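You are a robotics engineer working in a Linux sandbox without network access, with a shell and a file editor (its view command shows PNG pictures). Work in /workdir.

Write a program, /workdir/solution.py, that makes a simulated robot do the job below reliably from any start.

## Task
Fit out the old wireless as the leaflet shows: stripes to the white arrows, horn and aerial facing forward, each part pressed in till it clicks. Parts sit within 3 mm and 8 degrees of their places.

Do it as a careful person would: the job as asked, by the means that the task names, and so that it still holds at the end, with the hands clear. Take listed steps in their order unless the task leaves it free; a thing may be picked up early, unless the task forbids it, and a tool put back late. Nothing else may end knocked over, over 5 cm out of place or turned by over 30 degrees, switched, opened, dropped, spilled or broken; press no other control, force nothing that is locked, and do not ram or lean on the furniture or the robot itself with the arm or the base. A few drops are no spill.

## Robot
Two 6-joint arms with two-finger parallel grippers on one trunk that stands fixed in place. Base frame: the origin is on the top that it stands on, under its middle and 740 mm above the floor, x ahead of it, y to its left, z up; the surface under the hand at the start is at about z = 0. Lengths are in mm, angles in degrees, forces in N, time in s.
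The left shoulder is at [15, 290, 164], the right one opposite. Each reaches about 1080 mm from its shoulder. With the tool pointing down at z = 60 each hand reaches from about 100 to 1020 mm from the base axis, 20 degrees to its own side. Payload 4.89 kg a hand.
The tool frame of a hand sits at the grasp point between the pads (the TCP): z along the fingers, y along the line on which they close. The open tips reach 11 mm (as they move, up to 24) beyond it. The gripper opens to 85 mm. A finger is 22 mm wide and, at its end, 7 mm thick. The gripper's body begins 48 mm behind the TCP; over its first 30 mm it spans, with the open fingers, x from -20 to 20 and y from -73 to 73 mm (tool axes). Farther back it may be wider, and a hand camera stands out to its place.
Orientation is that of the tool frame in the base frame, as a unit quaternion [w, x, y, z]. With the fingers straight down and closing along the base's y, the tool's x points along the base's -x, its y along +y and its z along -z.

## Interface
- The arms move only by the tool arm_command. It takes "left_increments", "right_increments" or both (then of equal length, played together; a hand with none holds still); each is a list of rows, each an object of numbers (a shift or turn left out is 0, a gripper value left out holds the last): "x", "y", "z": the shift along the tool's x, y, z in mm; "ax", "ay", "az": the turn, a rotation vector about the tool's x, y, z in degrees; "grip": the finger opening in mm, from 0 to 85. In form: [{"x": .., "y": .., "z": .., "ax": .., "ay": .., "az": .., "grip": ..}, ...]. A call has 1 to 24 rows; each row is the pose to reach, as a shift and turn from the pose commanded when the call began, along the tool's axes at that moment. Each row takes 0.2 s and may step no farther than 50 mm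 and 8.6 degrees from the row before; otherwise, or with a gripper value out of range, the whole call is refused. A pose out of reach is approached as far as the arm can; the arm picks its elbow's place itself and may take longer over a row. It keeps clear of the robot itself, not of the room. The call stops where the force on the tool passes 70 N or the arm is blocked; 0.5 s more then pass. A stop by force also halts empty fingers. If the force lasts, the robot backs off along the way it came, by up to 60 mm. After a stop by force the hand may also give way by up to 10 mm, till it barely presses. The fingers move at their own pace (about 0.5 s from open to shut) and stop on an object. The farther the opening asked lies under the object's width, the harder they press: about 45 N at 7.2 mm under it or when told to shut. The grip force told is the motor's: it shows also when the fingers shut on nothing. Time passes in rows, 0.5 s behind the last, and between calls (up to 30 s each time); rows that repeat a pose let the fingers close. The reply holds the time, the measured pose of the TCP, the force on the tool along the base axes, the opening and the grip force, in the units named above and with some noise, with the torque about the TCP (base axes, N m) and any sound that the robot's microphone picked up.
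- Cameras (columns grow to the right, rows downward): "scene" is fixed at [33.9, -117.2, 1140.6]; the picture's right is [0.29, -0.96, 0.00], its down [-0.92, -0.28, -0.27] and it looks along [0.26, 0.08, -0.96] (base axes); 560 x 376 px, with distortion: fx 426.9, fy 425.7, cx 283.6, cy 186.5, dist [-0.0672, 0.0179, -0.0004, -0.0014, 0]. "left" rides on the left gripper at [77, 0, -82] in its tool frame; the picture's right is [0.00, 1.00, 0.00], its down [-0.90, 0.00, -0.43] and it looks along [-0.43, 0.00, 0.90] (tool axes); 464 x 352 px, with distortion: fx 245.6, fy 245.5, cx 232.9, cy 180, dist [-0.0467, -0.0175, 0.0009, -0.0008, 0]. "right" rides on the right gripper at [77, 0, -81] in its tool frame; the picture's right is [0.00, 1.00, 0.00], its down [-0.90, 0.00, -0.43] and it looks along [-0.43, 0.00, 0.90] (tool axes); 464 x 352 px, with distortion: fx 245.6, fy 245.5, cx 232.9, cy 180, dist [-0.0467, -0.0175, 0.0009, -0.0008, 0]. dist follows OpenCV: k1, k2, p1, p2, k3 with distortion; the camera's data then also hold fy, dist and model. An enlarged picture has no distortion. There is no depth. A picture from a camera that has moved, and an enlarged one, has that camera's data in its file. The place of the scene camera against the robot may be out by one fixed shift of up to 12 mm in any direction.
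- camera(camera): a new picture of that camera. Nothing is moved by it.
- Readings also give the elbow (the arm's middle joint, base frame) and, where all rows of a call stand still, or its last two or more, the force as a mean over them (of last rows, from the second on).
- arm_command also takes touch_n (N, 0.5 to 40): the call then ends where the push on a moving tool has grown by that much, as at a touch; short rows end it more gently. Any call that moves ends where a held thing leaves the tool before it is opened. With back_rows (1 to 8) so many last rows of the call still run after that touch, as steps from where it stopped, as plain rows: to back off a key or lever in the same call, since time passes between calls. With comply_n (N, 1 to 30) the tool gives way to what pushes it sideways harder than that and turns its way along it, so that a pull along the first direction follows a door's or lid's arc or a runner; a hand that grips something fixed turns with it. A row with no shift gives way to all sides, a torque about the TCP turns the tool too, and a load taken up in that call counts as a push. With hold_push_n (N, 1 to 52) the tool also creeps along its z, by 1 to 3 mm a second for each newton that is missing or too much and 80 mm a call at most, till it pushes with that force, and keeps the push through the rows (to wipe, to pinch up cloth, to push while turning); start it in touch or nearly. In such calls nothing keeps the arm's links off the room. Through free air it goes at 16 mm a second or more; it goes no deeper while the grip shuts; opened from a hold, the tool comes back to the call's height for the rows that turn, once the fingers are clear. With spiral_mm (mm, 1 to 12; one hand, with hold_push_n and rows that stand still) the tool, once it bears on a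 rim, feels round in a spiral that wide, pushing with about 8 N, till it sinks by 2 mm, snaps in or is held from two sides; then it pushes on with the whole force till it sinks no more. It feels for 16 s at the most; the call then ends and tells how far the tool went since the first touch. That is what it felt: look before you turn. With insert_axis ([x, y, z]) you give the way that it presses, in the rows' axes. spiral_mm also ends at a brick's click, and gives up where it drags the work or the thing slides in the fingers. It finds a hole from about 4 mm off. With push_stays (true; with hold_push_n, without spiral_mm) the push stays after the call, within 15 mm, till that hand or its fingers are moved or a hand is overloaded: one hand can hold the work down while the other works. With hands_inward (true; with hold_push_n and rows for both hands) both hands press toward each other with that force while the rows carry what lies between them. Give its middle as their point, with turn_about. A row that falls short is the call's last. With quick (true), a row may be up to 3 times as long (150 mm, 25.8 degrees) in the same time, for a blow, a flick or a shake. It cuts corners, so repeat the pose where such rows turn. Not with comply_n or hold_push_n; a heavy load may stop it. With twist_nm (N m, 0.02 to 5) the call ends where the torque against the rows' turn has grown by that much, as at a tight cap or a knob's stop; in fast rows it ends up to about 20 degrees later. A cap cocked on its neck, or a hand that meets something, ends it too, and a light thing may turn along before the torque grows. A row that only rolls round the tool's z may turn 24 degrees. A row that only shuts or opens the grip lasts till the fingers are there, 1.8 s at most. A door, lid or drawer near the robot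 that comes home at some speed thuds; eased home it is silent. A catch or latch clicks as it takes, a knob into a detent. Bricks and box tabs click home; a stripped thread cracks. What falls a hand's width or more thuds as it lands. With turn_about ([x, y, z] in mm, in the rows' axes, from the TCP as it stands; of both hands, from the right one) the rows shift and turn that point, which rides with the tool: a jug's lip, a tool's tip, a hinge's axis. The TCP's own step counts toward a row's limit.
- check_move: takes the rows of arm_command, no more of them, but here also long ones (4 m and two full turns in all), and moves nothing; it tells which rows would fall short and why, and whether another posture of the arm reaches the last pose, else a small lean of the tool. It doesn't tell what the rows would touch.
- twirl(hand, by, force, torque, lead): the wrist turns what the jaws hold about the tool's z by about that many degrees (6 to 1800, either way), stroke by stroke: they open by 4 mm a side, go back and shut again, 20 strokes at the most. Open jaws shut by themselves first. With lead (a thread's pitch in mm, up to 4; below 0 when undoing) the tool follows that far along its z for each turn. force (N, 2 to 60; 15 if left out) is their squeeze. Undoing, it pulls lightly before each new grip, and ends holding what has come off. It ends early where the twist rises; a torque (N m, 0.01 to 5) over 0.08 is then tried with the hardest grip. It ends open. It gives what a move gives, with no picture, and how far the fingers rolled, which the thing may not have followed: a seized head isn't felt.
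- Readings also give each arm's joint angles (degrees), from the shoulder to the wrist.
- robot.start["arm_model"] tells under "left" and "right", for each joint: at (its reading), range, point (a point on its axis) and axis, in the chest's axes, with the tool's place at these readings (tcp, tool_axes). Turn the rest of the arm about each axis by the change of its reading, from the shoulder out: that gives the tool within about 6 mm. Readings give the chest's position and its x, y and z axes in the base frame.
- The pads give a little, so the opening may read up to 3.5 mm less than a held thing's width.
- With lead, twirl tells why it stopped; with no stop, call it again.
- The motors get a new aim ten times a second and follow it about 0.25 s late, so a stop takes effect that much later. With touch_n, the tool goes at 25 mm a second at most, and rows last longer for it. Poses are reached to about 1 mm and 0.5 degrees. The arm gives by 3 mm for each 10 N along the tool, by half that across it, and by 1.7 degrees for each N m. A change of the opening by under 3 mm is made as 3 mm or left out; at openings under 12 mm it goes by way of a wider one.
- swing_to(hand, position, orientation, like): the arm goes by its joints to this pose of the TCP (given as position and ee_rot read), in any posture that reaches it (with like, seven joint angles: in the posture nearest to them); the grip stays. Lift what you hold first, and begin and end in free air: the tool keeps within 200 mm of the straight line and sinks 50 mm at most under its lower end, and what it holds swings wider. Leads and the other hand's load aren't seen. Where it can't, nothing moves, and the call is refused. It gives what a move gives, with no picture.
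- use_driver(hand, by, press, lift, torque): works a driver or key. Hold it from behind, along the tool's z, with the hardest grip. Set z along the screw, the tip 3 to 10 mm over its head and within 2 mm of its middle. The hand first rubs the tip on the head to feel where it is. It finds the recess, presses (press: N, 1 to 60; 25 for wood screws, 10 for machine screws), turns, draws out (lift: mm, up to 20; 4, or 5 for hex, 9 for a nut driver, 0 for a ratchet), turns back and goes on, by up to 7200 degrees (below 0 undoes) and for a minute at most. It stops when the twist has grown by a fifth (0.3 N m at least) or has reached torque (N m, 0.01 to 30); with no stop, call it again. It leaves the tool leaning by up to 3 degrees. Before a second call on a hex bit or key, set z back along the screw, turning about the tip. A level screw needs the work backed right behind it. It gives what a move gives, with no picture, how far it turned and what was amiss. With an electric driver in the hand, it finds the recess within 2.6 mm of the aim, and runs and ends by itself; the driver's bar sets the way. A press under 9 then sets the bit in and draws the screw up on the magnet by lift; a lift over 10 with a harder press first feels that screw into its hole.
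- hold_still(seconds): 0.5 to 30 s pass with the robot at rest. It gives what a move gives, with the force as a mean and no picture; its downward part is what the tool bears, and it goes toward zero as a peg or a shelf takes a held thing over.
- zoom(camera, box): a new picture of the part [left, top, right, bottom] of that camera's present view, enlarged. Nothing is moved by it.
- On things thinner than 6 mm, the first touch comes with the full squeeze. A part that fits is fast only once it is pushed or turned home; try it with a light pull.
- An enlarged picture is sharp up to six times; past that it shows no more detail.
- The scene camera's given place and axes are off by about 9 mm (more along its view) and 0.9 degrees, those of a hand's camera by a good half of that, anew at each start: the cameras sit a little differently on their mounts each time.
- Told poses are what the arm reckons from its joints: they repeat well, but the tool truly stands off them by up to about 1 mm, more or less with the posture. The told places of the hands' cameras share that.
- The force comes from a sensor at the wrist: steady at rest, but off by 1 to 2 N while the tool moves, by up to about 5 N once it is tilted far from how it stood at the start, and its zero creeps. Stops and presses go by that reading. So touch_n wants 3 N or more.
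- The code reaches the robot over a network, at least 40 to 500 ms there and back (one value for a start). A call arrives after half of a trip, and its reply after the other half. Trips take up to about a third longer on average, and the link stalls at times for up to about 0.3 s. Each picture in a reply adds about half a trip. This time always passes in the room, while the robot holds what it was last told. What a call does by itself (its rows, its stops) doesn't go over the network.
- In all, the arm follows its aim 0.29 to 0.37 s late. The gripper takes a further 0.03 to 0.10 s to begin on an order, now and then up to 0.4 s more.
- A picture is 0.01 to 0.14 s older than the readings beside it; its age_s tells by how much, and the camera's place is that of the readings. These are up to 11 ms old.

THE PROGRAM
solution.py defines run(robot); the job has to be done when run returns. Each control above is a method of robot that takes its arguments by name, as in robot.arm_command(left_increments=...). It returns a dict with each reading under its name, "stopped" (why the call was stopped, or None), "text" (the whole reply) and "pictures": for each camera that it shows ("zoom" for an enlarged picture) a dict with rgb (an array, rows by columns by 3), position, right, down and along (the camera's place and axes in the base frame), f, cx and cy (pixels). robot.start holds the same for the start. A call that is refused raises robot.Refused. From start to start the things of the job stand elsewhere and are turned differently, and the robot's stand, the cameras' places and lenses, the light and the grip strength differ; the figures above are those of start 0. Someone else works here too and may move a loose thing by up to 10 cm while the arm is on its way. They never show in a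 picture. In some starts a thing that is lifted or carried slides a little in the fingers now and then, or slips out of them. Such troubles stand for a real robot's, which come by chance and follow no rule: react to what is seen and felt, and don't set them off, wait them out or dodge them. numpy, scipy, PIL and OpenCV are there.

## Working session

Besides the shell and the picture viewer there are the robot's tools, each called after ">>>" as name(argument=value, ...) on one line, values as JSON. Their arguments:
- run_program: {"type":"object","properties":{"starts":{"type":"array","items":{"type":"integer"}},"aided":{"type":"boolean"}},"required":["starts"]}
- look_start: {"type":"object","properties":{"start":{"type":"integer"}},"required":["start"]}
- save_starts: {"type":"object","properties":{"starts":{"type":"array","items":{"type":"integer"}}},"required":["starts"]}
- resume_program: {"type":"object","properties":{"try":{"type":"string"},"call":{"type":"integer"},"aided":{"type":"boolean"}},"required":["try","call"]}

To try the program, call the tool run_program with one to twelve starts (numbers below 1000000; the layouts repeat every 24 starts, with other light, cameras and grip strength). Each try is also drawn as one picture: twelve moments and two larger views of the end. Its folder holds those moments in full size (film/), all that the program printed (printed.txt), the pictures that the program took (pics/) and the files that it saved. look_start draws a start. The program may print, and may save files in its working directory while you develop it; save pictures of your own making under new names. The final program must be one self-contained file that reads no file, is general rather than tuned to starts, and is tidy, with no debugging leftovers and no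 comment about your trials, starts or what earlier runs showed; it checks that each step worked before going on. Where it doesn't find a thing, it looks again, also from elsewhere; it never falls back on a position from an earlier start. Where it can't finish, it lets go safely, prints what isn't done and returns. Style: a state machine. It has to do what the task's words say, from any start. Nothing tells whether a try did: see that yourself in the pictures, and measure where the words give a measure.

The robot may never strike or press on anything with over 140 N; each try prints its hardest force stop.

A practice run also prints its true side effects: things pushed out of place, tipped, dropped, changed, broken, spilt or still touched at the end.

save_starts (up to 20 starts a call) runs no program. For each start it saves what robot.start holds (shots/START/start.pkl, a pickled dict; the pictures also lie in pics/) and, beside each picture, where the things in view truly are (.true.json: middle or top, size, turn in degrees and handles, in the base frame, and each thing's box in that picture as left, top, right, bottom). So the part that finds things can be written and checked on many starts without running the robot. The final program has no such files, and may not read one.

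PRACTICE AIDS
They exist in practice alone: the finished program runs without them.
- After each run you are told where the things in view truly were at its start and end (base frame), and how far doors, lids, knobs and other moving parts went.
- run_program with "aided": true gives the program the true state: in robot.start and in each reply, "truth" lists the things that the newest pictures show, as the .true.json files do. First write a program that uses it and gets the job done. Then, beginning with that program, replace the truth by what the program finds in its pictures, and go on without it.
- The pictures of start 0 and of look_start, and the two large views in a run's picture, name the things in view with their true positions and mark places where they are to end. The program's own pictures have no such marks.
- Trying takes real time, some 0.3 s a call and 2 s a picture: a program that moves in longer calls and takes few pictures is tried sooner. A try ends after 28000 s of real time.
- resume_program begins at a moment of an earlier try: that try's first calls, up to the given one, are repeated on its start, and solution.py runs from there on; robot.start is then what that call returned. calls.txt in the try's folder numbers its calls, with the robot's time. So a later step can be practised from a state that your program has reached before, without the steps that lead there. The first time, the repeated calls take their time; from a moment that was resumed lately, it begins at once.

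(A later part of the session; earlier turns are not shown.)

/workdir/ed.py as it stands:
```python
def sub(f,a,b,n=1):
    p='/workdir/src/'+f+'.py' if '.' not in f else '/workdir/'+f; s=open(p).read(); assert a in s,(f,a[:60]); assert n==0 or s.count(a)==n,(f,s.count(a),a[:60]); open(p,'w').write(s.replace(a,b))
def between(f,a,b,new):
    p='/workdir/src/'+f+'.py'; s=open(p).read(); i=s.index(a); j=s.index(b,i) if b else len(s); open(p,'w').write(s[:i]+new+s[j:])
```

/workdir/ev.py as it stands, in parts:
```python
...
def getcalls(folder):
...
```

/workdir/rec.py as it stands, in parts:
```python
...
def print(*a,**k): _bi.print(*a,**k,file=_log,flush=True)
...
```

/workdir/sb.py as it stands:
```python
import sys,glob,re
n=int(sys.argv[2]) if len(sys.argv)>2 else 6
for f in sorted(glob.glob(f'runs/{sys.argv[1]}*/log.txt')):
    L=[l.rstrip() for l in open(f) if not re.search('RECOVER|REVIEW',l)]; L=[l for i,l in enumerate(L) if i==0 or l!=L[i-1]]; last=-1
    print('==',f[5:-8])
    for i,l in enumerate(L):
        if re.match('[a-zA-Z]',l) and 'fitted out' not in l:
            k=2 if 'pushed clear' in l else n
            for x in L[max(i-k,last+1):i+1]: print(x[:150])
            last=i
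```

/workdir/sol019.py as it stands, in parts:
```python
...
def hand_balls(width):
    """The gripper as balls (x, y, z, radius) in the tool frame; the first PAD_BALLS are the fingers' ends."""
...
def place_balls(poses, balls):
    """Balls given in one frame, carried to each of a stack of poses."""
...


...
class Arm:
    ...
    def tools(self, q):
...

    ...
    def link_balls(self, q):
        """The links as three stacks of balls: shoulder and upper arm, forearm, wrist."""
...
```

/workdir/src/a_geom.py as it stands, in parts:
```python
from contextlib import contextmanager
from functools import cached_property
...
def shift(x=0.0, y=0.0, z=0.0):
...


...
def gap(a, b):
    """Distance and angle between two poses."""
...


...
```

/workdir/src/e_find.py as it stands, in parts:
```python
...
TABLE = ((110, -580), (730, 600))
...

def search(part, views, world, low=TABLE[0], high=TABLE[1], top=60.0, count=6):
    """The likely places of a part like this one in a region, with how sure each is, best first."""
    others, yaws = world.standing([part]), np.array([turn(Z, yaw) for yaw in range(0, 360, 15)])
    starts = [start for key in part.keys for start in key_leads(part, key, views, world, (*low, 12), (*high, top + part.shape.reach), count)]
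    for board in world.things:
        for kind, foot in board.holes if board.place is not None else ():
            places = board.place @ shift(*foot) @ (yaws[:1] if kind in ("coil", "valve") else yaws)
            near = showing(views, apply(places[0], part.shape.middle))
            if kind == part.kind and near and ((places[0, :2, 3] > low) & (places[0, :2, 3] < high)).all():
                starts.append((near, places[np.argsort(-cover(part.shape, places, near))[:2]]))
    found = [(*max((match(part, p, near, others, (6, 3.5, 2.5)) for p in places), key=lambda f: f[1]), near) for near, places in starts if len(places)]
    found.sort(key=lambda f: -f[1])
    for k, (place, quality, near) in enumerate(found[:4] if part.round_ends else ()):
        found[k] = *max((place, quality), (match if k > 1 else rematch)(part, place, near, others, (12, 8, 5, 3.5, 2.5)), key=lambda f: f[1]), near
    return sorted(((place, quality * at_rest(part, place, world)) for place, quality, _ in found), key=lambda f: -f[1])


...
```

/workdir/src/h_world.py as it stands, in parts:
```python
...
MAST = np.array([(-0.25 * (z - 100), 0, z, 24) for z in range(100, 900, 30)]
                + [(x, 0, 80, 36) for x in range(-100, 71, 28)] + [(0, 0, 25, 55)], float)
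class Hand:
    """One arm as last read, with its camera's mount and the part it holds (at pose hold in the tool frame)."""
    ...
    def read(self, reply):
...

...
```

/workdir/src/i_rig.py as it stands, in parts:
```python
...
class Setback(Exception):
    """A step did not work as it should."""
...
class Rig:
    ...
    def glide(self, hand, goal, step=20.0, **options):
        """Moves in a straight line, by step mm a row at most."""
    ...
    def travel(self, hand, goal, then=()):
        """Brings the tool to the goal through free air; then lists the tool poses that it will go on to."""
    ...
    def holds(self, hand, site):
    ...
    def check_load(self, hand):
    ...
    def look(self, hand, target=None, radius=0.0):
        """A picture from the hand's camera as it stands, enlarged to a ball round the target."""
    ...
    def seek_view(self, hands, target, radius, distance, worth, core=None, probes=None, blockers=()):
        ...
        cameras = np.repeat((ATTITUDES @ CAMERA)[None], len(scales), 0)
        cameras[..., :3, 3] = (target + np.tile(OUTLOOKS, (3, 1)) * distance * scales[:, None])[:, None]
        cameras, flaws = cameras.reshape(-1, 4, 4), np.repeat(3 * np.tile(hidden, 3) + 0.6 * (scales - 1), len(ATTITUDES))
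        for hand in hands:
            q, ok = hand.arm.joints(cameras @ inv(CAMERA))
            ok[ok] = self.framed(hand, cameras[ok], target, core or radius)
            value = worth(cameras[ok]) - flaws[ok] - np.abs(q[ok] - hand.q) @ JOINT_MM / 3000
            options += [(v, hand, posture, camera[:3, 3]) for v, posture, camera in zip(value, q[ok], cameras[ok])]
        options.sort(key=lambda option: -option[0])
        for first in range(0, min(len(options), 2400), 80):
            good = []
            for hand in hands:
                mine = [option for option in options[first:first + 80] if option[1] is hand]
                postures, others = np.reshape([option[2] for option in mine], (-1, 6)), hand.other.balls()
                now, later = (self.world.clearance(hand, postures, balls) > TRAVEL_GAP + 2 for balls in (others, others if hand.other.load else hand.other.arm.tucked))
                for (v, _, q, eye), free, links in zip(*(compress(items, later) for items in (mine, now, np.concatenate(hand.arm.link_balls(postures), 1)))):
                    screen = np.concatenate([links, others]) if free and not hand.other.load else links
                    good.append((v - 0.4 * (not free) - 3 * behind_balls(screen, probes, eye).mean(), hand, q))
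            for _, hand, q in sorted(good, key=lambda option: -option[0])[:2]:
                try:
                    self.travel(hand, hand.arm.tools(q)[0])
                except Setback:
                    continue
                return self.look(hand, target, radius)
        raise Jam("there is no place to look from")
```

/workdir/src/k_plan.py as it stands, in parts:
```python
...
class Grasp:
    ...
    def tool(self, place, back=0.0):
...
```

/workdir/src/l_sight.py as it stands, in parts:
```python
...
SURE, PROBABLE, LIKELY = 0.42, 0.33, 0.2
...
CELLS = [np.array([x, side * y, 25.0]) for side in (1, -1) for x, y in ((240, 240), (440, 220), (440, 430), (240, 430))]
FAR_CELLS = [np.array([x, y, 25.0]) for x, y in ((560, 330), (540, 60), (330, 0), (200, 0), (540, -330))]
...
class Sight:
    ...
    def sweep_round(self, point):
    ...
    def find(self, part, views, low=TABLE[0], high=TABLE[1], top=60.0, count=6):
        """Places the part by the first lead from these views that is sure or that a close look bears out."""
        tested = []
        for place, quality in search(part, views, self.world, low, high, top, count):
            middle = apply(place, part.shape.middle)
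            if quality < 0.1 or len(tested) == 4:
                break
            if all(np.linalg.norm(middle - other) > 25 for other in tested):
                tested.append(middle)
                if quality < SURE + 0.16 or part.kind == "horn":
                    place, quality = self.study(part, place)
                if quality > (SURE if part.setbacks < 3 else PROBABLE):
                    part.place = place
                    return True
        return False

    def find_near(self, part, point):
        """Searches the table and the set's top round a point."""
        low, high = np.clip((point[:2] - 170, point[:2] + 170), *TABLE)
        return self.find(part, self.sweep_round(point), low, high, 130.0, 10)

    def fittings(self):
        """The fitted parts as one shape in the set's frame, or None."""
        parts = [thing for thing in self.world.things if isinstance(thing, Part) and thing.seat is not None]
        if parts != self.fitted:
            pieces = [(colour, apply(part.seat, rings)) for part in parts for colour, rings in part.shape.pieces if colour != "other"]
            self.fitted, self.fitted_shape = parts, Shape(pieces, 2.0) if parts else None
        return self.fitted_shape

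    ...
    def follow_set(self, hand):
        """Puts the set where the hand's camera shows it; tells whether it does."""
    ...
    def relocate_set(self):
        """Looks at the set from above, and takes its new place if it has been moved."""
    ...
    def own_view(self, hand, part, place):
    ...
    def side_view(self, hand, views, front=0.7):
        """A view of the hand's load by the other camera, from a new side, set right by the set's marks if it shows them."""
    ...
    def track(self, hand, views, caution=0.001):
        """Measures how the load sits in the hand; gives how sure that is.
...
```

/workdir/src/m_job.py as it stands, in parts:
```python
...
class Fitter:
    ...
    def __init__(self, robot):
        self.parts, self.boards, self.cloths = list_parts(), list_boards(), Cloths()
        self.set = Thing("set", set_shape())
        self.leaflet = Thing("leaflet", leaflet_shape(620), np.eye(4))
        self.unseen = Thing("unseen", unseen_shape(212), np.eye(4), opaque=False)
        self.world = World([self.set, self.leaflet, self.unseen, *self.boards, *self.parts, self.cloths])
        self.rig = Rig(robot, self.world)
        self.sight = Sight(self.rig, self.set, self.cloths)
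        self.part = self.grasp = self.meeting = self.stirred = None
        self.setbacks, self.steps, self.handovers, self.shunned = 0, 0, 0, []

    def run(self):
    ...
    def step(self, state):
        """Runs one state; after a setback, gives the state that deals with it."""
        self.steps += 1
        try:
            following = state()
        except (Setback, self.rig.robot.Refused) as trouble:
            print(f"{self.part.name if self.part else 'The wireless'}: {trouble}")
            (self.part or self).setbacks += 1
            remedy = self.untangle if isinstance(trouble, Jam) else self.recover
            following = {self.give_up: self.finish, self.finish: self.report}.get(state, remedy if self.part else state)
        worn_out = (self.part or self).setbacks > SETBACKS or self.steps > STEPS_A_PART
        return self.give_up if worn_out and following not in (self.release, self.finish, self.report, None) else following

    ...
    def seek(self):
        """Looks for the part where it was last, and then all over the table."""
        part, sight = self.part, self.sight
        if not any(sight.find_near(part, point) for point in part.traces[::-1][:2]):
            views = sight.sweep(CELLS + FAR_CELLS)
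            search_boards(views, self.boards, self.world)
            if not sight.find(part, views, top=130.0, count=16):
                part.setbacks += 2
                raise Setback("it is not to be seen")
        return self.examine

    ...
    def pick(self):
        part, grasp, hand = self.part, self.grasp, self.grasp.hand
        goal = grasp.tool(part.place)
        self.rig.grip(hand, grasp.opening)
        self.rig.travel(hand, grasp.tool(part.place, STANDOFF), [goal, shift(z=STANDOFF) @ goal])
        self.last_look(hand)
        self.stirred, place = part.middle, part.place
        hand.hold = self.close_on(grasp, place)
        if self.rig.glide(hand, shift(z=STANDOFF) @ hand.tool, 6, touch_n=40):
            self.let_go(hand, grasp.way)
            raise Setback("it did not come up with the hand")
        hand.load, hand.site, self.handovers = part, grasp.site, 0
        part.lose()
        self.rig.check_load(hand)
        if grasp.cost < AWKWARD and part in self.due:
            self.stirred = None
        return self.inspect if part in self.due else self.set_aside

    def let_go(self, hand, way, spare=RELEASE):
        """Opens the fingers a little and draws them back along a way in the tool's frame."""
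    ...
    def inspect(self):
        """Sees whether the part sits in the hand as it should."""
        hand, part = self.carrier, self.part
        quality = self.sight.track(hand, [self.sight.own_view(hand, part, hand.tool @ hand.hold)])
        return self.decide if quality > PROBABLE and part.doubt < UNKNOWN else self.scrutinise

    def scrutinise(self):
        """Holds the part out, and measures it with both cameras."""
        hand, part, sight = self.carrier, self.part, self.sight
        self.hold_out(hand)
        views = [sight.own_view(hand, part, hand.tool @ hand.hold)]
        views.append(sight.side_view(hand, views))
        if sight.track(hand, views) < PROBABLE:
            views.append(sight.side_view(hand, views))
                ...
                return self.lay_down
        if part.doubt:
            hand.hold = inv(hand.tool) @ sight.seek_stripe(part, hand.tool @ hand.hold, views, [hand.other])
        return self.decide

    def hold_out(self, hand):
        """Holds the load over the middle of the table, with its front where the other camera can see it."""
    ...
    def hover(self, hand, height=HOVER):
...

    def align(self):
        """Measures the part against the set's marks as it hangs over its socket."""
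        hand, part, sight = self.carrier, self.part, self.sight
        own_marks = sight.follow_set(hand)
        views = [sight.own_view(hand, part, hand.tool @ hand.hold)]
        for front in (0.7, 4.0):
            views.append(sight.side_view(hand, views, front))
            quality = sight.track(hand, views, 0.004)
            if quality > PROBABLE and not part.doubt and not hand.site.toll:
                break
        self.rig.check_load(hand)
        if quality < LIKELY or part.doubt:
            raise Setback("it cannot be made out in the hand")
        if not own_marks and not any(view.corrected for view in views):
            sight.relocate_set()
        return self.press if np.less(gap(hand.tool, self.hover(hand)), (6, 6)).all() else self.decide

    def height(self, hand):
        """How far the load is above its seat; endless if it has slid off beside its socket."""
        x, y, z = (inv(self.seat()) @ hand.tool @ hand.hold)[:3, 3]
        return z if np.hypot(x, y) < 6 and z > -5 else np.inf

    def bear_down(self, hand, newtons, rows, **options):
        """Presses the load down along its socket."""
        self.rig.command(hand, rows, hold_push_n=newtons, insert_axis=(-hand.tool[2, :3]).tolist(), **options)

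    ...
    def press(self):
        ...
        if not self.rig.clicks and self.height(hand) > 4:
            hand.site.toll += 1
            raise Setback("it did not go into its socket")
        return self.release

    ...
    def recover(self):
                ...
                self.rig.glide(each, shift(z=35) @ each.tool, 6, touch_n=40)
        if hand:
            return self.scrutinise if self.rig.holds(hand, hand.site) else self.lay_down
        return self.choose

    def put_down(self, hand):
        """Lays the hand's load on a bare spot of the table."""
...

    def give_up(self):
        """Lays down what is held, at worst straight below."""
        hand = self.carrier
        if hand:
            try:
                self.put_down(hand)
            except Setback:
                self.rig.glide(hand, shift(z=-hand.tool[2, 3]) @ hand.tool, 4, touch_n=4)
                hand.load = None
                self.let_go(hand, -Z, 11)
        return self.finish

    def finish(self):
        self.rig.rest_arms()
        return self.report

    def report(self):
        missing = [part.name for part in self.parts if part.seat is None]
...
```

```bash
cd /workdir && export OMP_NUM_THREADS=1 OPENBLAS_NUM_THREADS=1 && cat > x1.py <<'E'
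from ed import *
sub('a_geom','from contextlib import contextmanager','from contextlib import contextmanager, suppress')
between('m_job','    def align(self):','    def height(','''    def align(self):
        """Measures the part against the set's marks as it hangs over its socket.

        Where the other camera can't get a look at it there, it has to have been measured elsewhere."""
        hand, part, sight = self.carrier, self.part, self.sight
        own_marks = sight.follow_set(hand)
        views = [sight.own_view(hand, part, hand.tool @ hand.hold)]
        with suppress(Jam):
            for front in (0.7, 4.0):
                views.append(sight.side_view(hand, views, front))
                quality = sight.track(hand, views, 0.004)
                if quality > PROBABLE and not part.doubt and not hand.site.toll:
                    break
        if len(views) == 1:
            if not self.measured:
                return self.scrutinise
            quality = sight.track(hand, views)
        self.rig.check_load(hand)
        if quality < LIKELY or part.doubt:
            raise Setback("it cannot be made out in the hand")
        if not own_marks and not any(view.corrected for view in views):
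            sight.relocate_set()
        return self.press if np.less(gap(hand.tool, self.hover(hand)), (6, 6)).all() else self.decide

''')
sub('m_job','''        self.setbacks, self.steps, self.handovers, self.shunned = 0, 0, 0, []
''','''        self.setbacks = self.steps = self.handovers = self.fumbles = 0
        self.measured, self.shunned = False, []
''')
sub('m_job','''        hand, part = self.carrier, self.part
        quality = self.sight.track(hand, [self.sight.own_view(hand, part, hand.tool @ hand.hold)])
''','''        hand, part, self.measured = self.carrier, self.part, False
        quality = self.sight.track(hand, [self.sight.own_view(hand, part, hand.tool @ hand.hold)])
''')
sub('m_job','''views, [hand.other])
        return self.decide
''','''views, [hand.other])
        self.measured = True
        return self.decide
''')
sub('m_job','hand.load, hand.site, self.handovers = part, grasp.site, 0','hand.load, hand.site, self.handovers, self.fumbles = part, grasp.site, 0, 0')
sub('m_job','''            hand.site.toll += 1
            raise Setback("it did not go''','''            raise Setback("it did not go''')
sub('m_job','''        if hand:
            return self.scrutinise if self.rig.holds(hand, hand.site) else self.lay_down
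        return self.choose
''','''        if not hand:
            return self.choose
        hand.site.toll += 1
        self.fumbles += 1
        return self.scrutinise if self.rig.holds(hand, hand.site) and self.fumbles % 4 else self.lay_down
''')
between('m_job','    def give_up(self):','    def finish(','''    def give_up(self):
        """Lays down what is held."""
        if self.carrier:
            self.hold_out(self.carrier)
            self.put_down(self.carrier)
        return self.finish

    def lower(self):
        """Sets down straight below what could not be laid in a better place."""
        hand = self.carrier
        if hand:
            self.rig.glide(hand, shift(z=-hand.tool[2, 3]) @ hand.tool, 4, touch_n=4)
            hand.load = None
            self.let_go(hand, -Z, 20)
        return self.finish

''')
sub('m_job','{self.give_up: self.finish, self.finish: self.report}','{self.give_up: self.lower, self.lower: self.finish, self.finish: self.report}')
sub('m_job','(self.release, self.finish, self.report, None)','(self.release, self.lower, self.finish, self.report, None)')
sub('m_job','''            if not sight.find(part, views, top=130.0, count=16):
''','''            cells = sorted(CELLS + FAR_CELLS, key=lambda cell: sum(np.linalg.norm(cell - trace) for trace in part.traces[-1:]))
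            if not any(sight.find_round(part, views, cell, 135, 0.16) for cell in cells) and not sight.find(part, views, top=130.0, count=16):
''')
sub('m_job','''        if not any(sight.find_near(part, point) for point in part.traces[::-1][:2]):''','''        if not any(sight.find_round(part, sight.sweep_round(point), point, 190) for point in part.traces[::-1][:2]):''')
between('l_sight','    def find_near(','    def fittings','''    def find_round(self, part, views, point, reach, least=0.1):
        """Searches the table and the set's top round a point."""
        return self.find(part, views, *np.clip((point[:2] - reach, point[:2] + reach), *TABLE), 130.0, 10, least)

''')
sub('l_sight','top=60.0, count=6):','top=60.0, count=6, least=0.1):')
sub('l_sight','if quality < 0.1 or len(tested) == 4:','if quality < least or len(tested) == 4:')
sub('i_rig','''        options.sort(key=lambda option: -option[0])
        for first in range(0, min(len(options), 2400), 80):
            good = []
''','''        options.sort(key=lambda option: -option[0])
        failures = 0
        for first in range(0, min(len(options), 2400), 80):
            good = []
''')
sub('i_rig','''            for _, hand, q in sorted(good, key=lambda option: -option[0])[:2]:
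                try:
                    self.travel(hand, hand.arm.tools(q)[0])
                except Setback:
                    continue
                return self.look(hand, target, radius)
''','''            for _, hand, q in sorted(good, key=lambda option: -option[0])[:2 if failures < 2 else 1]:
                with suppress(Setback):
                    self.travel(hand, hand.arm.tools(q)[0])
                    return self.look(hand, target, radius)
                failures += 1
            if failures > 5:
                break
''')
E
python x1.py; grep -n "find_near" src/*.py rec.py t27.py; for s in 21 22 23 36 38 25 20; do python sb.py 021_start$s 3 | cut -c1-150 | grep -v "last look" | head -32; done
```

```text
== 021_start21
[247 441s] PICK left site 2 depth 16 cost 3.9 lean 10 open 39 w 34.8
     [260] stop:  the held thing left the tool [[0.6, -0.5, -0.2]]
radio valve: it did not come up with the hand
     [647] stop:  touch [[0.6, -1.4, 1.9]]
large knob: it had to be pushed clear first
== 021_start22
[424 826s] PUSH
red coil: it had to be pushed clear first
     [545] stop:  touch [[0.9, -0.3, 1.4]]
red coil: it had to be pushed clear first
   [717] study small knob q0.60 at [ 269. -190.   22.]
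[717 1390s] PICK left site 0 depth 17 cost 2.4 lean 1 open 38 w 31.2
small knob: the fingers did not get hold of it
   [871] height 18.5 off [0.4 0.9] w 7.9
     [872] the left tool went since the first touch: [0.4, 0.4, -0.4]
   [872] height 18.1 off [0.  0.9] w 7.9
aerial: it did not go into its socket
== 021_start23
   [254] set False [0. 0. 0.] -0.0
   [260] track 2v q0.53 doubt 180 d[-0.1  0.7  0. ] r[ 0.2 -0.5 -0.2]
   [264] track 3v q0.57 doubt 180 d[-0.  0. -0.] r[0.1 0.  0.3]
radio valve: it cannot be made out in the hand
   [333] set True [0.3 0.1 0.1] 0.01
   [338] track 2v q0.57 doubt 15 d[0.2 0.3 0.3] r[ 0.1 -0.4 -0.4]
   [345] track 3v q0.58 doubt 15 d[-0.1  0.1 -0. ] r[-0.2  0.3  0.3]
radio valve: it cannot be made out in the hand
   [410] set True [ 0.3 -0.1 -0. ] -0.01
   [416] track 2v q0.56 doubt 15 d[0.4 0.1 0.3] r[-0.4 -0.5 -0.3]
   [421] track 3v q0.56 doubt 15 d[-0. -0. -0.] r[-0.1  0.3  0.1]
radio valve: it cannot be made out in the hand
     [525] stop:  touch [[0.2, -0.6, 1.4]]
red coil: it had to be pushed clear first
[634 1004s] PICK left site 1 depth 14 cost 6.5 lean 37 open 61 w 20.8
     [644] left hand out of reach, approached as far as the arm can: row 3 (row 3: the arm would meet the robot's body; short by 3.0 mm and 0.0 degree
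red coil: the fingers did not get hold of it
[664 1053s] PUSH
red coil: it had to be pushed clear first
[695 1103s] PICK right site 1 depth 20 cost 10.4 lean 23 open 61 w 0.0
     [701] right hand out of reach, approached as far as the arm can: row 7 (row 7: the arm would meet the robot's body; short by 4.0 mm and 0.0 degre
red coil: the fingers did not get hold of it
[958 1494s] CARRY right site 0 depth 8 cost 3.7 lean 68 open 37 w 33.5
   [968] set True [0.1 0.3 0.5] -0.32
   [971] set True [-0.7 -0.3 -0.1] -0.2
horn: there is no place to look from
[986 1559s] CARRY right site 0 depth 10 cost 4.2 lean 68 open 37 w 33.5
   [994] set True [ 0.8 -0.   0.2] 0.15
   [997] set True [-0.5  0.1 -0.3] -0.07
horn: there is no place to look from
[1008 1618s] CARRY right site 0 depth 10 cost 4.2 lean 68 open 37 w 33.5
== 021_start36
[168 292s] PICK right site 2 depth 19 cost 5.7 lean 15 open 39 w 85.0
     [181] right hand out of reach, approached as far as the arm can: row 7 (row 7: the arm would meet the robot's body; short by 5.0 mm and 0.0 degre
radio valve: the fingers did not get hold of it
[371 610s] PICK right site 2 depth 20 cost 6.4 lean 15 open 39 w 43.7
     [381] right hand out of reach, approached as far as the arm can: row 6 (row 6: the arm would meet the robot's body; short by 5.0 mm and 0.0 degre
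radio valve: the fingers did not get hold of it
     [539] stop:  touch [[-0.7, -1.4, 2.0]]
red coil: it had to be pushed clear first
== 021_start38
   [200] set True [-0.2  0.4  0.5] -0.02
   [208] track 2v q0.54 doubt 180 d[-0.4  0.9 -0. ] r[ 2.3 -0.3  0.1]
   [210] track 3v q0.59 doubt 180 d[ 0.1  0.3 -0.1] r[-0.   0.   0.2]
radio valve: it cannot be made out in the hand
== 021_start25
   [373] set True [-0.3 -0.   0.1] -0.02
   [379] track 2v q0.54 doubt 180 d[-1.   0.7  0.7] r[ 0.5 -0.6 -0.6]
   [383] track 3v q0.58 doubt 180 d[ 0.1  0.  -0. ] r[-0.1 -0.1 -0.6]
radio valve: it cannot be made out in the hand
== 021_start20
[525 1007s] PICK right site 0 depth 16 cost 2.9 lean 13 open 48 w 20.8
     [531] right hand out of reach, approached as far as the arm can: row 9 (row 9: the arm would meet the robot's body; short by 4.0 mm and 0.0 degre
large knob: the fingers did not get hold of it
[728 1384s] CARRY right site 0 depth 10 cost 0.5 lean 0 open 15 w 8.0
     [730] stop:  the held thing left the tool [[1.4, 0.8, -0.6]]
     [730] heard: thud
aerial: it has slipped in the fingers
   [871] study aerial q0.10 at [397.   2. 192.]
   [877] study aerial q0.02 at [412. 286. 135.]
   [877] find aerial None
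aerial: it is not to be seen
   [1006] study aerial q0.07 at [336. -31. 132.]
   [1016] study aerial q0.10 at [320. -26. 115.]
   [1016] find aerial None
aerial: it is not to be seen
   [1178] study aerial q0.09 at [335. -25. 101.]
   [1187] study aerial q0.10 at [573. 374.  45.]
   [1187] find aerial None
aerial: it is not to be seen
   [1333] study aerial q0.07 at [556. 366.  31.]
   [1343] study aerial q0.12 at [505. 354.  60.]
   [1343] find aerial None
aerial: it is not to be seen
   [1478] study aerial q0.13 at [492. 360.  49.]
   [1487] study aerial q0.16 at [391.  -2. 143.]
   [1487] find aerial None
aerial: it is not to be seen
[1487 2703s] GIVE_UP
[1487 2703s] FINISH
[1492 2719s] REPORT
Not fitted: aerial
```

```bash
cd /workdir && export OMP_NUM_THREADS=1 OPENBLAS_NUM_THREADS=1 && cat > t66.py <<'E'
from ev import *
import glob
rows=[];ok=[]
for f in sorted(glob.glob('runs/01[6789]_start*')+glob.glob('runs/021_start*')):
    try: C=getcalls(f)
    except Exception: continue
    st=dict(C[0][2])
    if 'arm_model' not in st: continue
    H={n:Hand(n,st) for n in('left','right')}
    for k,(n,kw,r) in enumerate(C):
        if n!='arm_command': continue
        for nm,h in H.items():
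            if nm+'_increments' not in kw: continue
            h.read(r); h_o=H['left' if nm=='right' else 'right']
            A=np.concatenate([*h.arm.link_balls(h.q[None]),place_balls(h.tool[None],hand_balls(h.width))],1)[0]
            for tag,B in (('mast',MAST),('col',h_o.arm.column)):
                D=np.linalg.norm(A[:,None,:3]-B[None,:,:3],axis=2)-A[:,None,3]-B[None,:,3]; i,j=np.unravel_index(D.argmin(),D.shape)
                if "robot's body" in r['text'] and D.min()<45: print(f[5:],k,nm,tag,round(D.min()),'ball',i,A[i].round(),'vs',B[j].round(),h.q.round())
                elif D.min()<(22 if tag=='mast' else 30): ok.append((tag,round(D.min()),int(i),int(j),f[5:]))
import collections
d=collections.defaultdict(list)
for t,g,i,j,f in ok: d[t,i].append(g)
print({k:sorted(v)[:4] for k,v in sorted(d.items())})
E
python t66.py | cut -c1-900
```

```text
016_start4 212 right mast -3 ball 14 [ 32. -36. 336.  75.] vs [-52.   0. 310.  24.] [ 70.  64.  26.  93.  89. -34.]
016_start4 212 right col 34 ball 73 [173. 440. 191.  15.] vs [ 60. 420. 170.  68.] [ 70.  64.  26.  93.  89. -34.]
016_start4 214 right mast -5 ball 14 [ 31. -36. 336.  75.] vs [-52.   0. 310.  24.] [ 70.  64.  26.  93.  89. -34.]
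016_start4 214 right col 31 ball 73 [171. 440. 189.  15.] vs [ 60. 420. 170.  68.] [ 70.  64.  26.  93.  89. -34.]
016_start4 216 right mast -4 ball 14 [ 32. -36. 336.  75.] vs [-52.   0. 310.  24.] [ 70.  64.  27.  94.  88. -34.]
016_start4 216 right col 30 ball 73 [170. 441. 186.  15.] vs [ 60. 420. 170.  68.] [ 70.  64.  27.  94.  88. -34.]
016_start4 218 right mast -5 ball 14 [ 31. -35. 334.  75.] vs [-52.   0. 310.  24.] [ 70.  64.  27.  94.  88. -33.]
016_start4 218 right col 29 ball 73 [169. 442. 184.  15.] vs [ 60. 420. 170.  68.] [ 70.  64.  27.  94.  88. -33.]
016_start7 249 right mast -2 ball 14 [ 33. -37. 337.  75.] vs [-52.   0. 310.  24.] [70. 64. 27. 89. 90. 11.]
016_start7 251 right mast -3 ball 14 [ 33. -36. 336.  75.] vs [-52.   0. 310.  24.] [70. 64. 27. 89. 90. 11.]
016_start7 253 right mast -3 ball 14 [ 33. -36. 336.  75.] vs [-52.   0. 310.  24.] [70. 64. 27. 89. 90. 11.]
016_start7 255 right mast -3 ball 14 [ 33. -36. 336.  75.] vs [-52.   0. 310.  24.] [70. 64. 27. 89. 90. 11.]
016_start7 258 right mast -3 ball 14 [ 33. -36. 336.  75.] vs [-52.   0. 310.  24.] [70. 64. 27. 89. 90. 11.]
016_start7 260 right mast -3 ball 14 [ 33. -36. 336.  75.] vs [-52.   0. 310.  24.] [70. 64. 27. 89. 90. 11.]
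016_start7 262 right mast -3 ball 14 [ 33. -36. 336.  75.] vs [-52.   0. 310.  24.] [70. 64. 27. 89. 90. 11.]
016_start8 437 left mast 15 ball 14 [ 21.  68. 393.  75.] vs [-68.   0. 370.  24.] [ 70.  54.  55. 114.  84. -48.]
016_start8 437 left col 17 ball 84 [ 148. -379.  130.   15.] vs [  60. -420.  120.   66.] [ 70.  54.  55. 114.  84. -48.]
016_start8 526 left mast 15 ball 14 [ 20.  69. 394.  75.] vs [-68.   0. 370.  24.] [ 70.  54.  56. 115.  84. 132.]
016_start8 526 left col 15 ball 73 [ 146. -379.  130.   15.] vs [  60. -420.  120.   66.] [ 70.  54.  56. 115.  84. 132.]
016_start8 548 left mast -2 ball 14 [ 14.  55. 370.  75.] vs [-60.   0. 340.  24.] [  72.   58.   46.  104.   90. -137.]
016_start8 548 left col 15 ball 96 [ 161. -402.  160.   20.] vs [  60. -420.  170.   68.] [  72.   58.   46.  104.   90. -137.]
016_start8 569 left mast -2 ball 14 [ 34.  36. 337.  75.] vs [-52.   0. 310.  24.] [70. 64. 25. 83. 86.  9.]
016_start8 569 left col 33 ball 83 [ 169. -460.  176.   15.] vs [  60. -420.  170.   68.] [70. 64. 25. 83. 86.  9.]
016_start8 571 left mast -3 ball 14 [ 33.  36. 336.  75.] vs [-52.   0. 310.  24.] [70. 64. 25. 83. 86.  9.]
016_start8 571 left col 33 ball 83 [ 168. -461.  175.   15.] vs [  60. -420.  170.   68.] [70. 64. 25. 83. 86.  9.]
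016_start8 573 left mast -5 ball 14 [ 32.  34. 332.  75.] vs [-52.   0. 310.  24.] [70. 64. 24. 82. 87.  9.]
016_start8 573 left col 32 ball 83 [ 167. -462.  173.   15.] vs [  60. -420.  170.   68.] [70. 64. 24. 82. 87.  9.]
016_start8 575 left mast -5 ball 14 [ 32.  34. 332.  75.] vs [-52.   0. 310.  24.] [70. 64. 24. 82. 87.  9.]
016_start8 575 left col 31 ball 83 [ 166. -462.  172.   15.] vs [  60. -420.  170.   68.] [70. 64. 24. 82. 87.  9.]
016_start8 585 left mast -3 ball 14 [ 36.  33. 329.  75.] vs [-52.   0. 310.  24.] [70. 65. 22. 81. 88. -3.]
016_start8 585 left col 34 ball 83 [ 172. -453.  183.   15.] vs [  60. -420.  170.   68.] [70. 65. 22. 81. 88. -3.]
016_start8 587 left mast -4 ball 14 [ 36.  32. 327.  75.] vs [-52.   0. 310.  24.] [70. 65. 21. 81. 87. -2.]
016_start8 587 left col 33 ball 83 [ 171. -454.  181.   15.] vs [  60. -420.  170.   68.] [70. 65. 21. 81. 87. -2.]
016_start8 589 left mast -4 ball 14 [ 35.  33. 330.  75.] vs [-52.   0. 310.  24.] [70. 65. 22. 82. 87. -1.]
016_start8 589 left col 32 ball 83 [ 169. -454.  181.   15.] vs [  60. -420.  170.   68.] [70. 65. 22. 82. 87. -1.]
016_start8 592 left mast -5 ball 14 [ 35.  31. 325.  75.] vs [-52.   0. 310.  24.] [70. 66. 21. 80. 87. -0.]
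016_start8 592 left col 32 ball 83 [ 169. -456.  180.   15.] vs [  60. -420.  170.   68.] [70. 66. 21. 80. 87. -0.]
016_start8 602 left mast -2 ball 14 [ 31.  38. 341.  75.] vs [-52.   0. 310.  24.] [70. 63. 22. 80. 85.  7.]
016_start8 602 left col 28 ball 81 [ 164. -448.  172.   11.] vs [  60. -420.  170.   68.] [70. 63. 22. 80. 85.  7.]
016_start8 604 left mast -2 ball 14 [ 31.  39. 342.  75.] vs [-52.   0. 310.  24.] [70. 63. 22. 81. 85.  8.]
016_start8 604 left col 28 ball 82 [ 163. -458.  190.   15.] vs [  60. -420.  170.   68.] [70. 63. 22. 81. 85.  8.]
016_start8 606 left mast -2 ball 14 [ 31.  39. 342.  75.] vs [-52.   0. 310.  24.] [70. 63. 23. 81. 85.  7.]
016_start8 606 left col 28 ball 82 [ 163. -458.  187.   15.] vs [  60. -420.  170.   68.] [70. 63. 23. 81. 85.  7.]
016_start8 608 left mast -5 ball 14 [ 30.  36. 337.  75.] vs [-52.   0. 310.  24.] [70. 64. 22. 80. 86.  8.]
016_start8 608 left col 27 ball 82 [ 162. -459.  184.   15.] vs [  60. -420.  170.   68.] [70. 64. 22. 80. 86.  8.]
016_start8 618 left mast -3 ball 14 [ 37.  32. 327.  75.] vs [-52.   0. 310.  24.] [70. 65. 22. 81. 85.  1.]
016_start8 618 left col 32 ball 83 [ 168. -460.  182.   15.] vs [  60. -420.  170.   68.] [70. 65. 22. 81. 85.  1.]
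016_start8 620 left mast -3 ball 14 [ 35.  33. 329.  75.] vs [-52.   0. 310.  24.] [70. 65. 22. 82. 85.  2.]
016_start8 620 left col 31 ball 83 [ 167. -459.  180.   15.] vs [  60. -420.  170.   68.] [70. 65. 22. 82. 85.  2.]
016_start8 622 left mast -4 ball 14 [ 36.  31. 324.  75.] vs [-52.   0. 310.  24.] [70. 66. 21. 80. 85.  3.]
016_start8 622 left col 31 ball 83 [ 166. -461.  179.   15.] vs [  60. -420.  170.   68.] [70. 66. 21. 80. 85.  3.]
016_start8 624 left mast -5 ball 14 [ 35.  32. 326.  75.] vs [-52.   0. 310.  24.] [70. 66. 22. 81. 85.  4.]
016_start8 624 left col 30 ball 83 [ 165. -461.  178.   15.] vs [  60. -420.  170.   68.] [70. 66. 22. 81. 85.  4.]
016_start8 634 left mast -2 ball 14 [ 38.  32. 327.  75.] vs [-52.   0. 310.  24.] [69. 65. 21. 80. 86. -3.]
016_start8 634 left col 33 ball 83 [ 171. -452.  181.   15.] vs [  60. -420.  170.   68.] [69. 65. 21. 80. 86. -3.]
016_start8 636 left mast -4 ball 14 [ 37.  29. 321.  75.] vs [-52.   0. 310.  24.] [70. 66. 20. 79. 86. -2.]
016_start8 636 left col 33 ball 83 [ 170. -454.  179.   15.] vs [  60. -420.  170.   68.] [70. 66. 20. 79. 86. -2.]
016_start8 638 left mast -4 ball 14 [ 36.  31. 324.  75.] vs [-52.   0. 310.  24.] [70. 66. 21. 80. 86. -1.]
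016_start8 638 left col 31 ball 83 [ 168. -455.  178.   15.] vs [  60. -420.  170.   68.] [70. 66. 21. 80. 86. -1.]
016_start8 640 left mast -5 ball 14 [ 35.  31. 324.  75.] vs [-52.   0. 310.  24.] [70. 66. 21. 80. 87.  1.]
016_start8 640 left col 30 ball 83 [ 167. -456.  176.   15.] vs [  60. -420.  170.   68.] [70. 66. 21. 80. 87.  1.]
016_start8 650 left mast -2 ball 14 [ 40.  29. 320.  75.] vs [-52.   0. 310.  24.] [69. 66. 18. 72. 88.  0.]
016_start8 650 left col 31 ball 83 [ 172. -437.  181.   15.] vs [  60. -420.  170.   68.] [69. 66. 18. 72. 88.  0.]
016_start8 652 left mast -3 ball 14 [ 38.  30. 323.  75.] vs [-52.   0. 310.  24.] [69. 66. 19. 74. 88.  1.]
016_start8 652 left col 29 ball 83 [ 170. -439.  179.   15.] vs [  60. -420.  170.   68.] [69. 66. 19. 74. 88.  1.]
016_start8 654 left mast -4 ball 14 [ 38.  28. 319.  75.] vs [-52.   0. 310.  24.] [70. 67. 18. 73. 88.  2.]
016_start8 654 left col 29 ball 83 [ 170. -441.  178.   15.] vs [  60. -420.  170.   68.] [70. 67. 18. 73. 88.  2.]
016_start8 656 left mast -4 ball 14 [ 38.  27. 316.  75.] vs [-45.   0. 280.  24.] [70. 67. 17. 73. 88.  2.]
016_start8 656 left col 29 ball 83 [ 169. -443.  177.   15.] vs [  60. -420.  170.   68.] [70. 67. 17. 73. 88.  2.]
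016_start8 666 left mast -3 ball 14 [ 36.  33. 329.  75.] vs [-52.   0. 310.  24.] [70. 65. 21. 80. 85.  3.]
016_start8 666 left col 34 ball 82 [ 171. -457.  172.   15.] vs [  60. -420.  170.   68.] [70. 65. 21. 80. 85.  3.]
016_start8 668 left mast -2 ball 14 [ 36.  33. 330.  75.] vs [-52.   0. 310.  24.] [70. 65. 21. 81. 85.  4.]
016_start8 668 left col 33 ball 82 [ 170. -457.  171.   15.] vs [  60. -420.  170.   68.] [70. 65. 21. 81. 85.  4.]
016_start8 670 left mast -4 ball 14 [ 35.  32. 327.  75.] vs [-52.   0. 310.  24.] [70. 65. 21. 80. 86.  4.]
016_start8 670 left col 33 ball 82 [ 170. -458.  169.   15.] vs [  60. -420.  170.   68.] [70. 65. 21. 80. 86.  4.]
016_start8 672 left mast -4 ball 14 [ 35.  32. 327.  75.] vs [-52.   0. 310.  24.] [70. 65. 21. 80. 86.  5.]
016_start8 672 left col 32 ball 83 [ 167. -461.  185.   15.] vs [  60. -420.  170.   68.] [70. 65. 21. 80. 86.  5.]
019_start12 113 right mast 27 ball 14 [ 46. -56. 377.  75.] vs [-60.   0. 340.  24.] [66. 57. 48. 98. 73. 14.]
019_start12 113 right col 26 ball 41 [167. 412.  44.   4.] vs [ 60. 420.  20.  80.] [66. 57. 48. 98. 73. 14.]
019_start12 257 right mast 35 ball 14 [ 33. -79. 411.  75.] vs [-68.   0. 370.  24.] [  67.   51.   60.  114.   75. -163.]
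019_start12 257 right col 24 ball 84 [165. 426. 156.  15.] vs [ 60. 420. 170.  68.] [  67.   51.   60.  114.   75. -163.]
021_start23 644 left mast 36 ball 14 [ 46.  68. 396.  75.] vs [-68.   0. 370.  24.] [ 66.  54.  69. 152.  66. 142.]
021_start23 644 left col 20 ball 71 [ 161. -419.  100.   15.] vs [  60. -420.   70.   70.] [ 66.  54.  69. 152.  66. 142.]
021_start36 181 right mast 33 ball 14 [ 35. -75. 405.  75.] vs [-68.   0. 370.  24.] [ 67.  52.  58. 112.  75.  17.]
021_start36 181 right col 25 ball 73 [166. 429. 152.  15.] vs [ 60. 420. 170.  68.] [ 67.  52.  58. 112.  75.  17.]
021_start36 381 right mast 35 ball 14 [ 34. -78. 410.  75.] vs [-68.   0. 370.  24.] [  67.   51.   60.  113.   75. -163.]
021_start36 381 right col 24 ball 84 [166. 427. 156.  15.] vs [ 60. 420. 170.  68.] [  67.   51.   60.  113.   75. -163.]
{('col', 28): [21, 22], ('col', 30): [24, 27], ('col', 31): [21, 24], ('col', 41): [29, 30], ('col', 49): [23], ('col', 70): [27], ('col', 71): [18, 19, 20, 25], ('col', 72): [19, 25, 29], ('col', 73): [17, 19, 20, 20], ('col', 79): [21, 25], ('col', 83): [21, 24], ('col', 84): [17, 19, 25, 25], ('col', 93): [7, 8, 12, 13], ('col', 94): [25, 25, 26, 27], ('col', 95): [14, 16, 17, 18], ('mast', 13): [12, 12, 12, 16], ('mast', 14): [-3, -3, -2, -2], ('mast', 15): [0, 2, 3, 4], ('mast', 25): [13, 13, 21, 21], ('mast', 79): [12, 15, 18, 21], ('mast', 82): [8, 8, 9, 15], ('mast', 84): [5]}
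```

```bash
cd /workdir && ls && wc -l src/*.py
```

```text
a.txt
aer.npy
allg.pkl
allq.pkl
b.txt
b1.py
body.py
build.py
cal0.pkl
cal1.pkl
cl.py
col.npy
dbg.py
dev.py
ed.py
ev.py
horn0.pkl
labels.pkl
lib0.py
mont.py
mv.py
o.png
o2.png
offline.py
old
pics
prof
rec.py
rec_old.py
runs
sb.py
shots
sol019.py
solution.py
src
src_bak1
src_bak2
src_bak3
src_bak4
src_bak5
start0
stripes.pkl
t1.py
t10.py
t11.py
t12.py
t13.py
t14.py
t15.py
t16.py
t17.py
t18.py
t19.py
t2.py
t20.py
t21.py
t22.py
t23.py
t24.py
t25.py
t26.py
t27.py
t28.py
t29.py
t3.py
t30.py
t31.py
t32.py
t33.py
t34.py
t35.py
t36.py
t37.py
t38.py
t39.py
t4.py
t40.py
t41.py
t42.py
t43.py
t44.py
t45.py
t46.py
t47.py
t48.py
t49.py
t5.py
t50.py
t51.py
t52.py
t53.py
t54.py
t55.py
t56.py
t57.py
t58.py
t59.py
t6.py
t60.py
t61.py
t62.py
t63.py
t64.py
t65.py
t66.py
t7.py
t8.py
t9.py
v
x1.py
    97 src/a_geom.py
   172 src/b_shape.py
    87 src/c_models.py
    89 src/c_parts.py
   138 src/d_view.py
   269 src/e_find.py
    68 src/e_fit.py
   114 src/f_set.py
   118 src/g_arm.py
   185 src/h_world.py
   213 src/i_rig.py
    58 src/j_calib.py
   313 src/k_plan.py
   205 src/l_sight.py
   477 src/m_job.py
  2603 total
```

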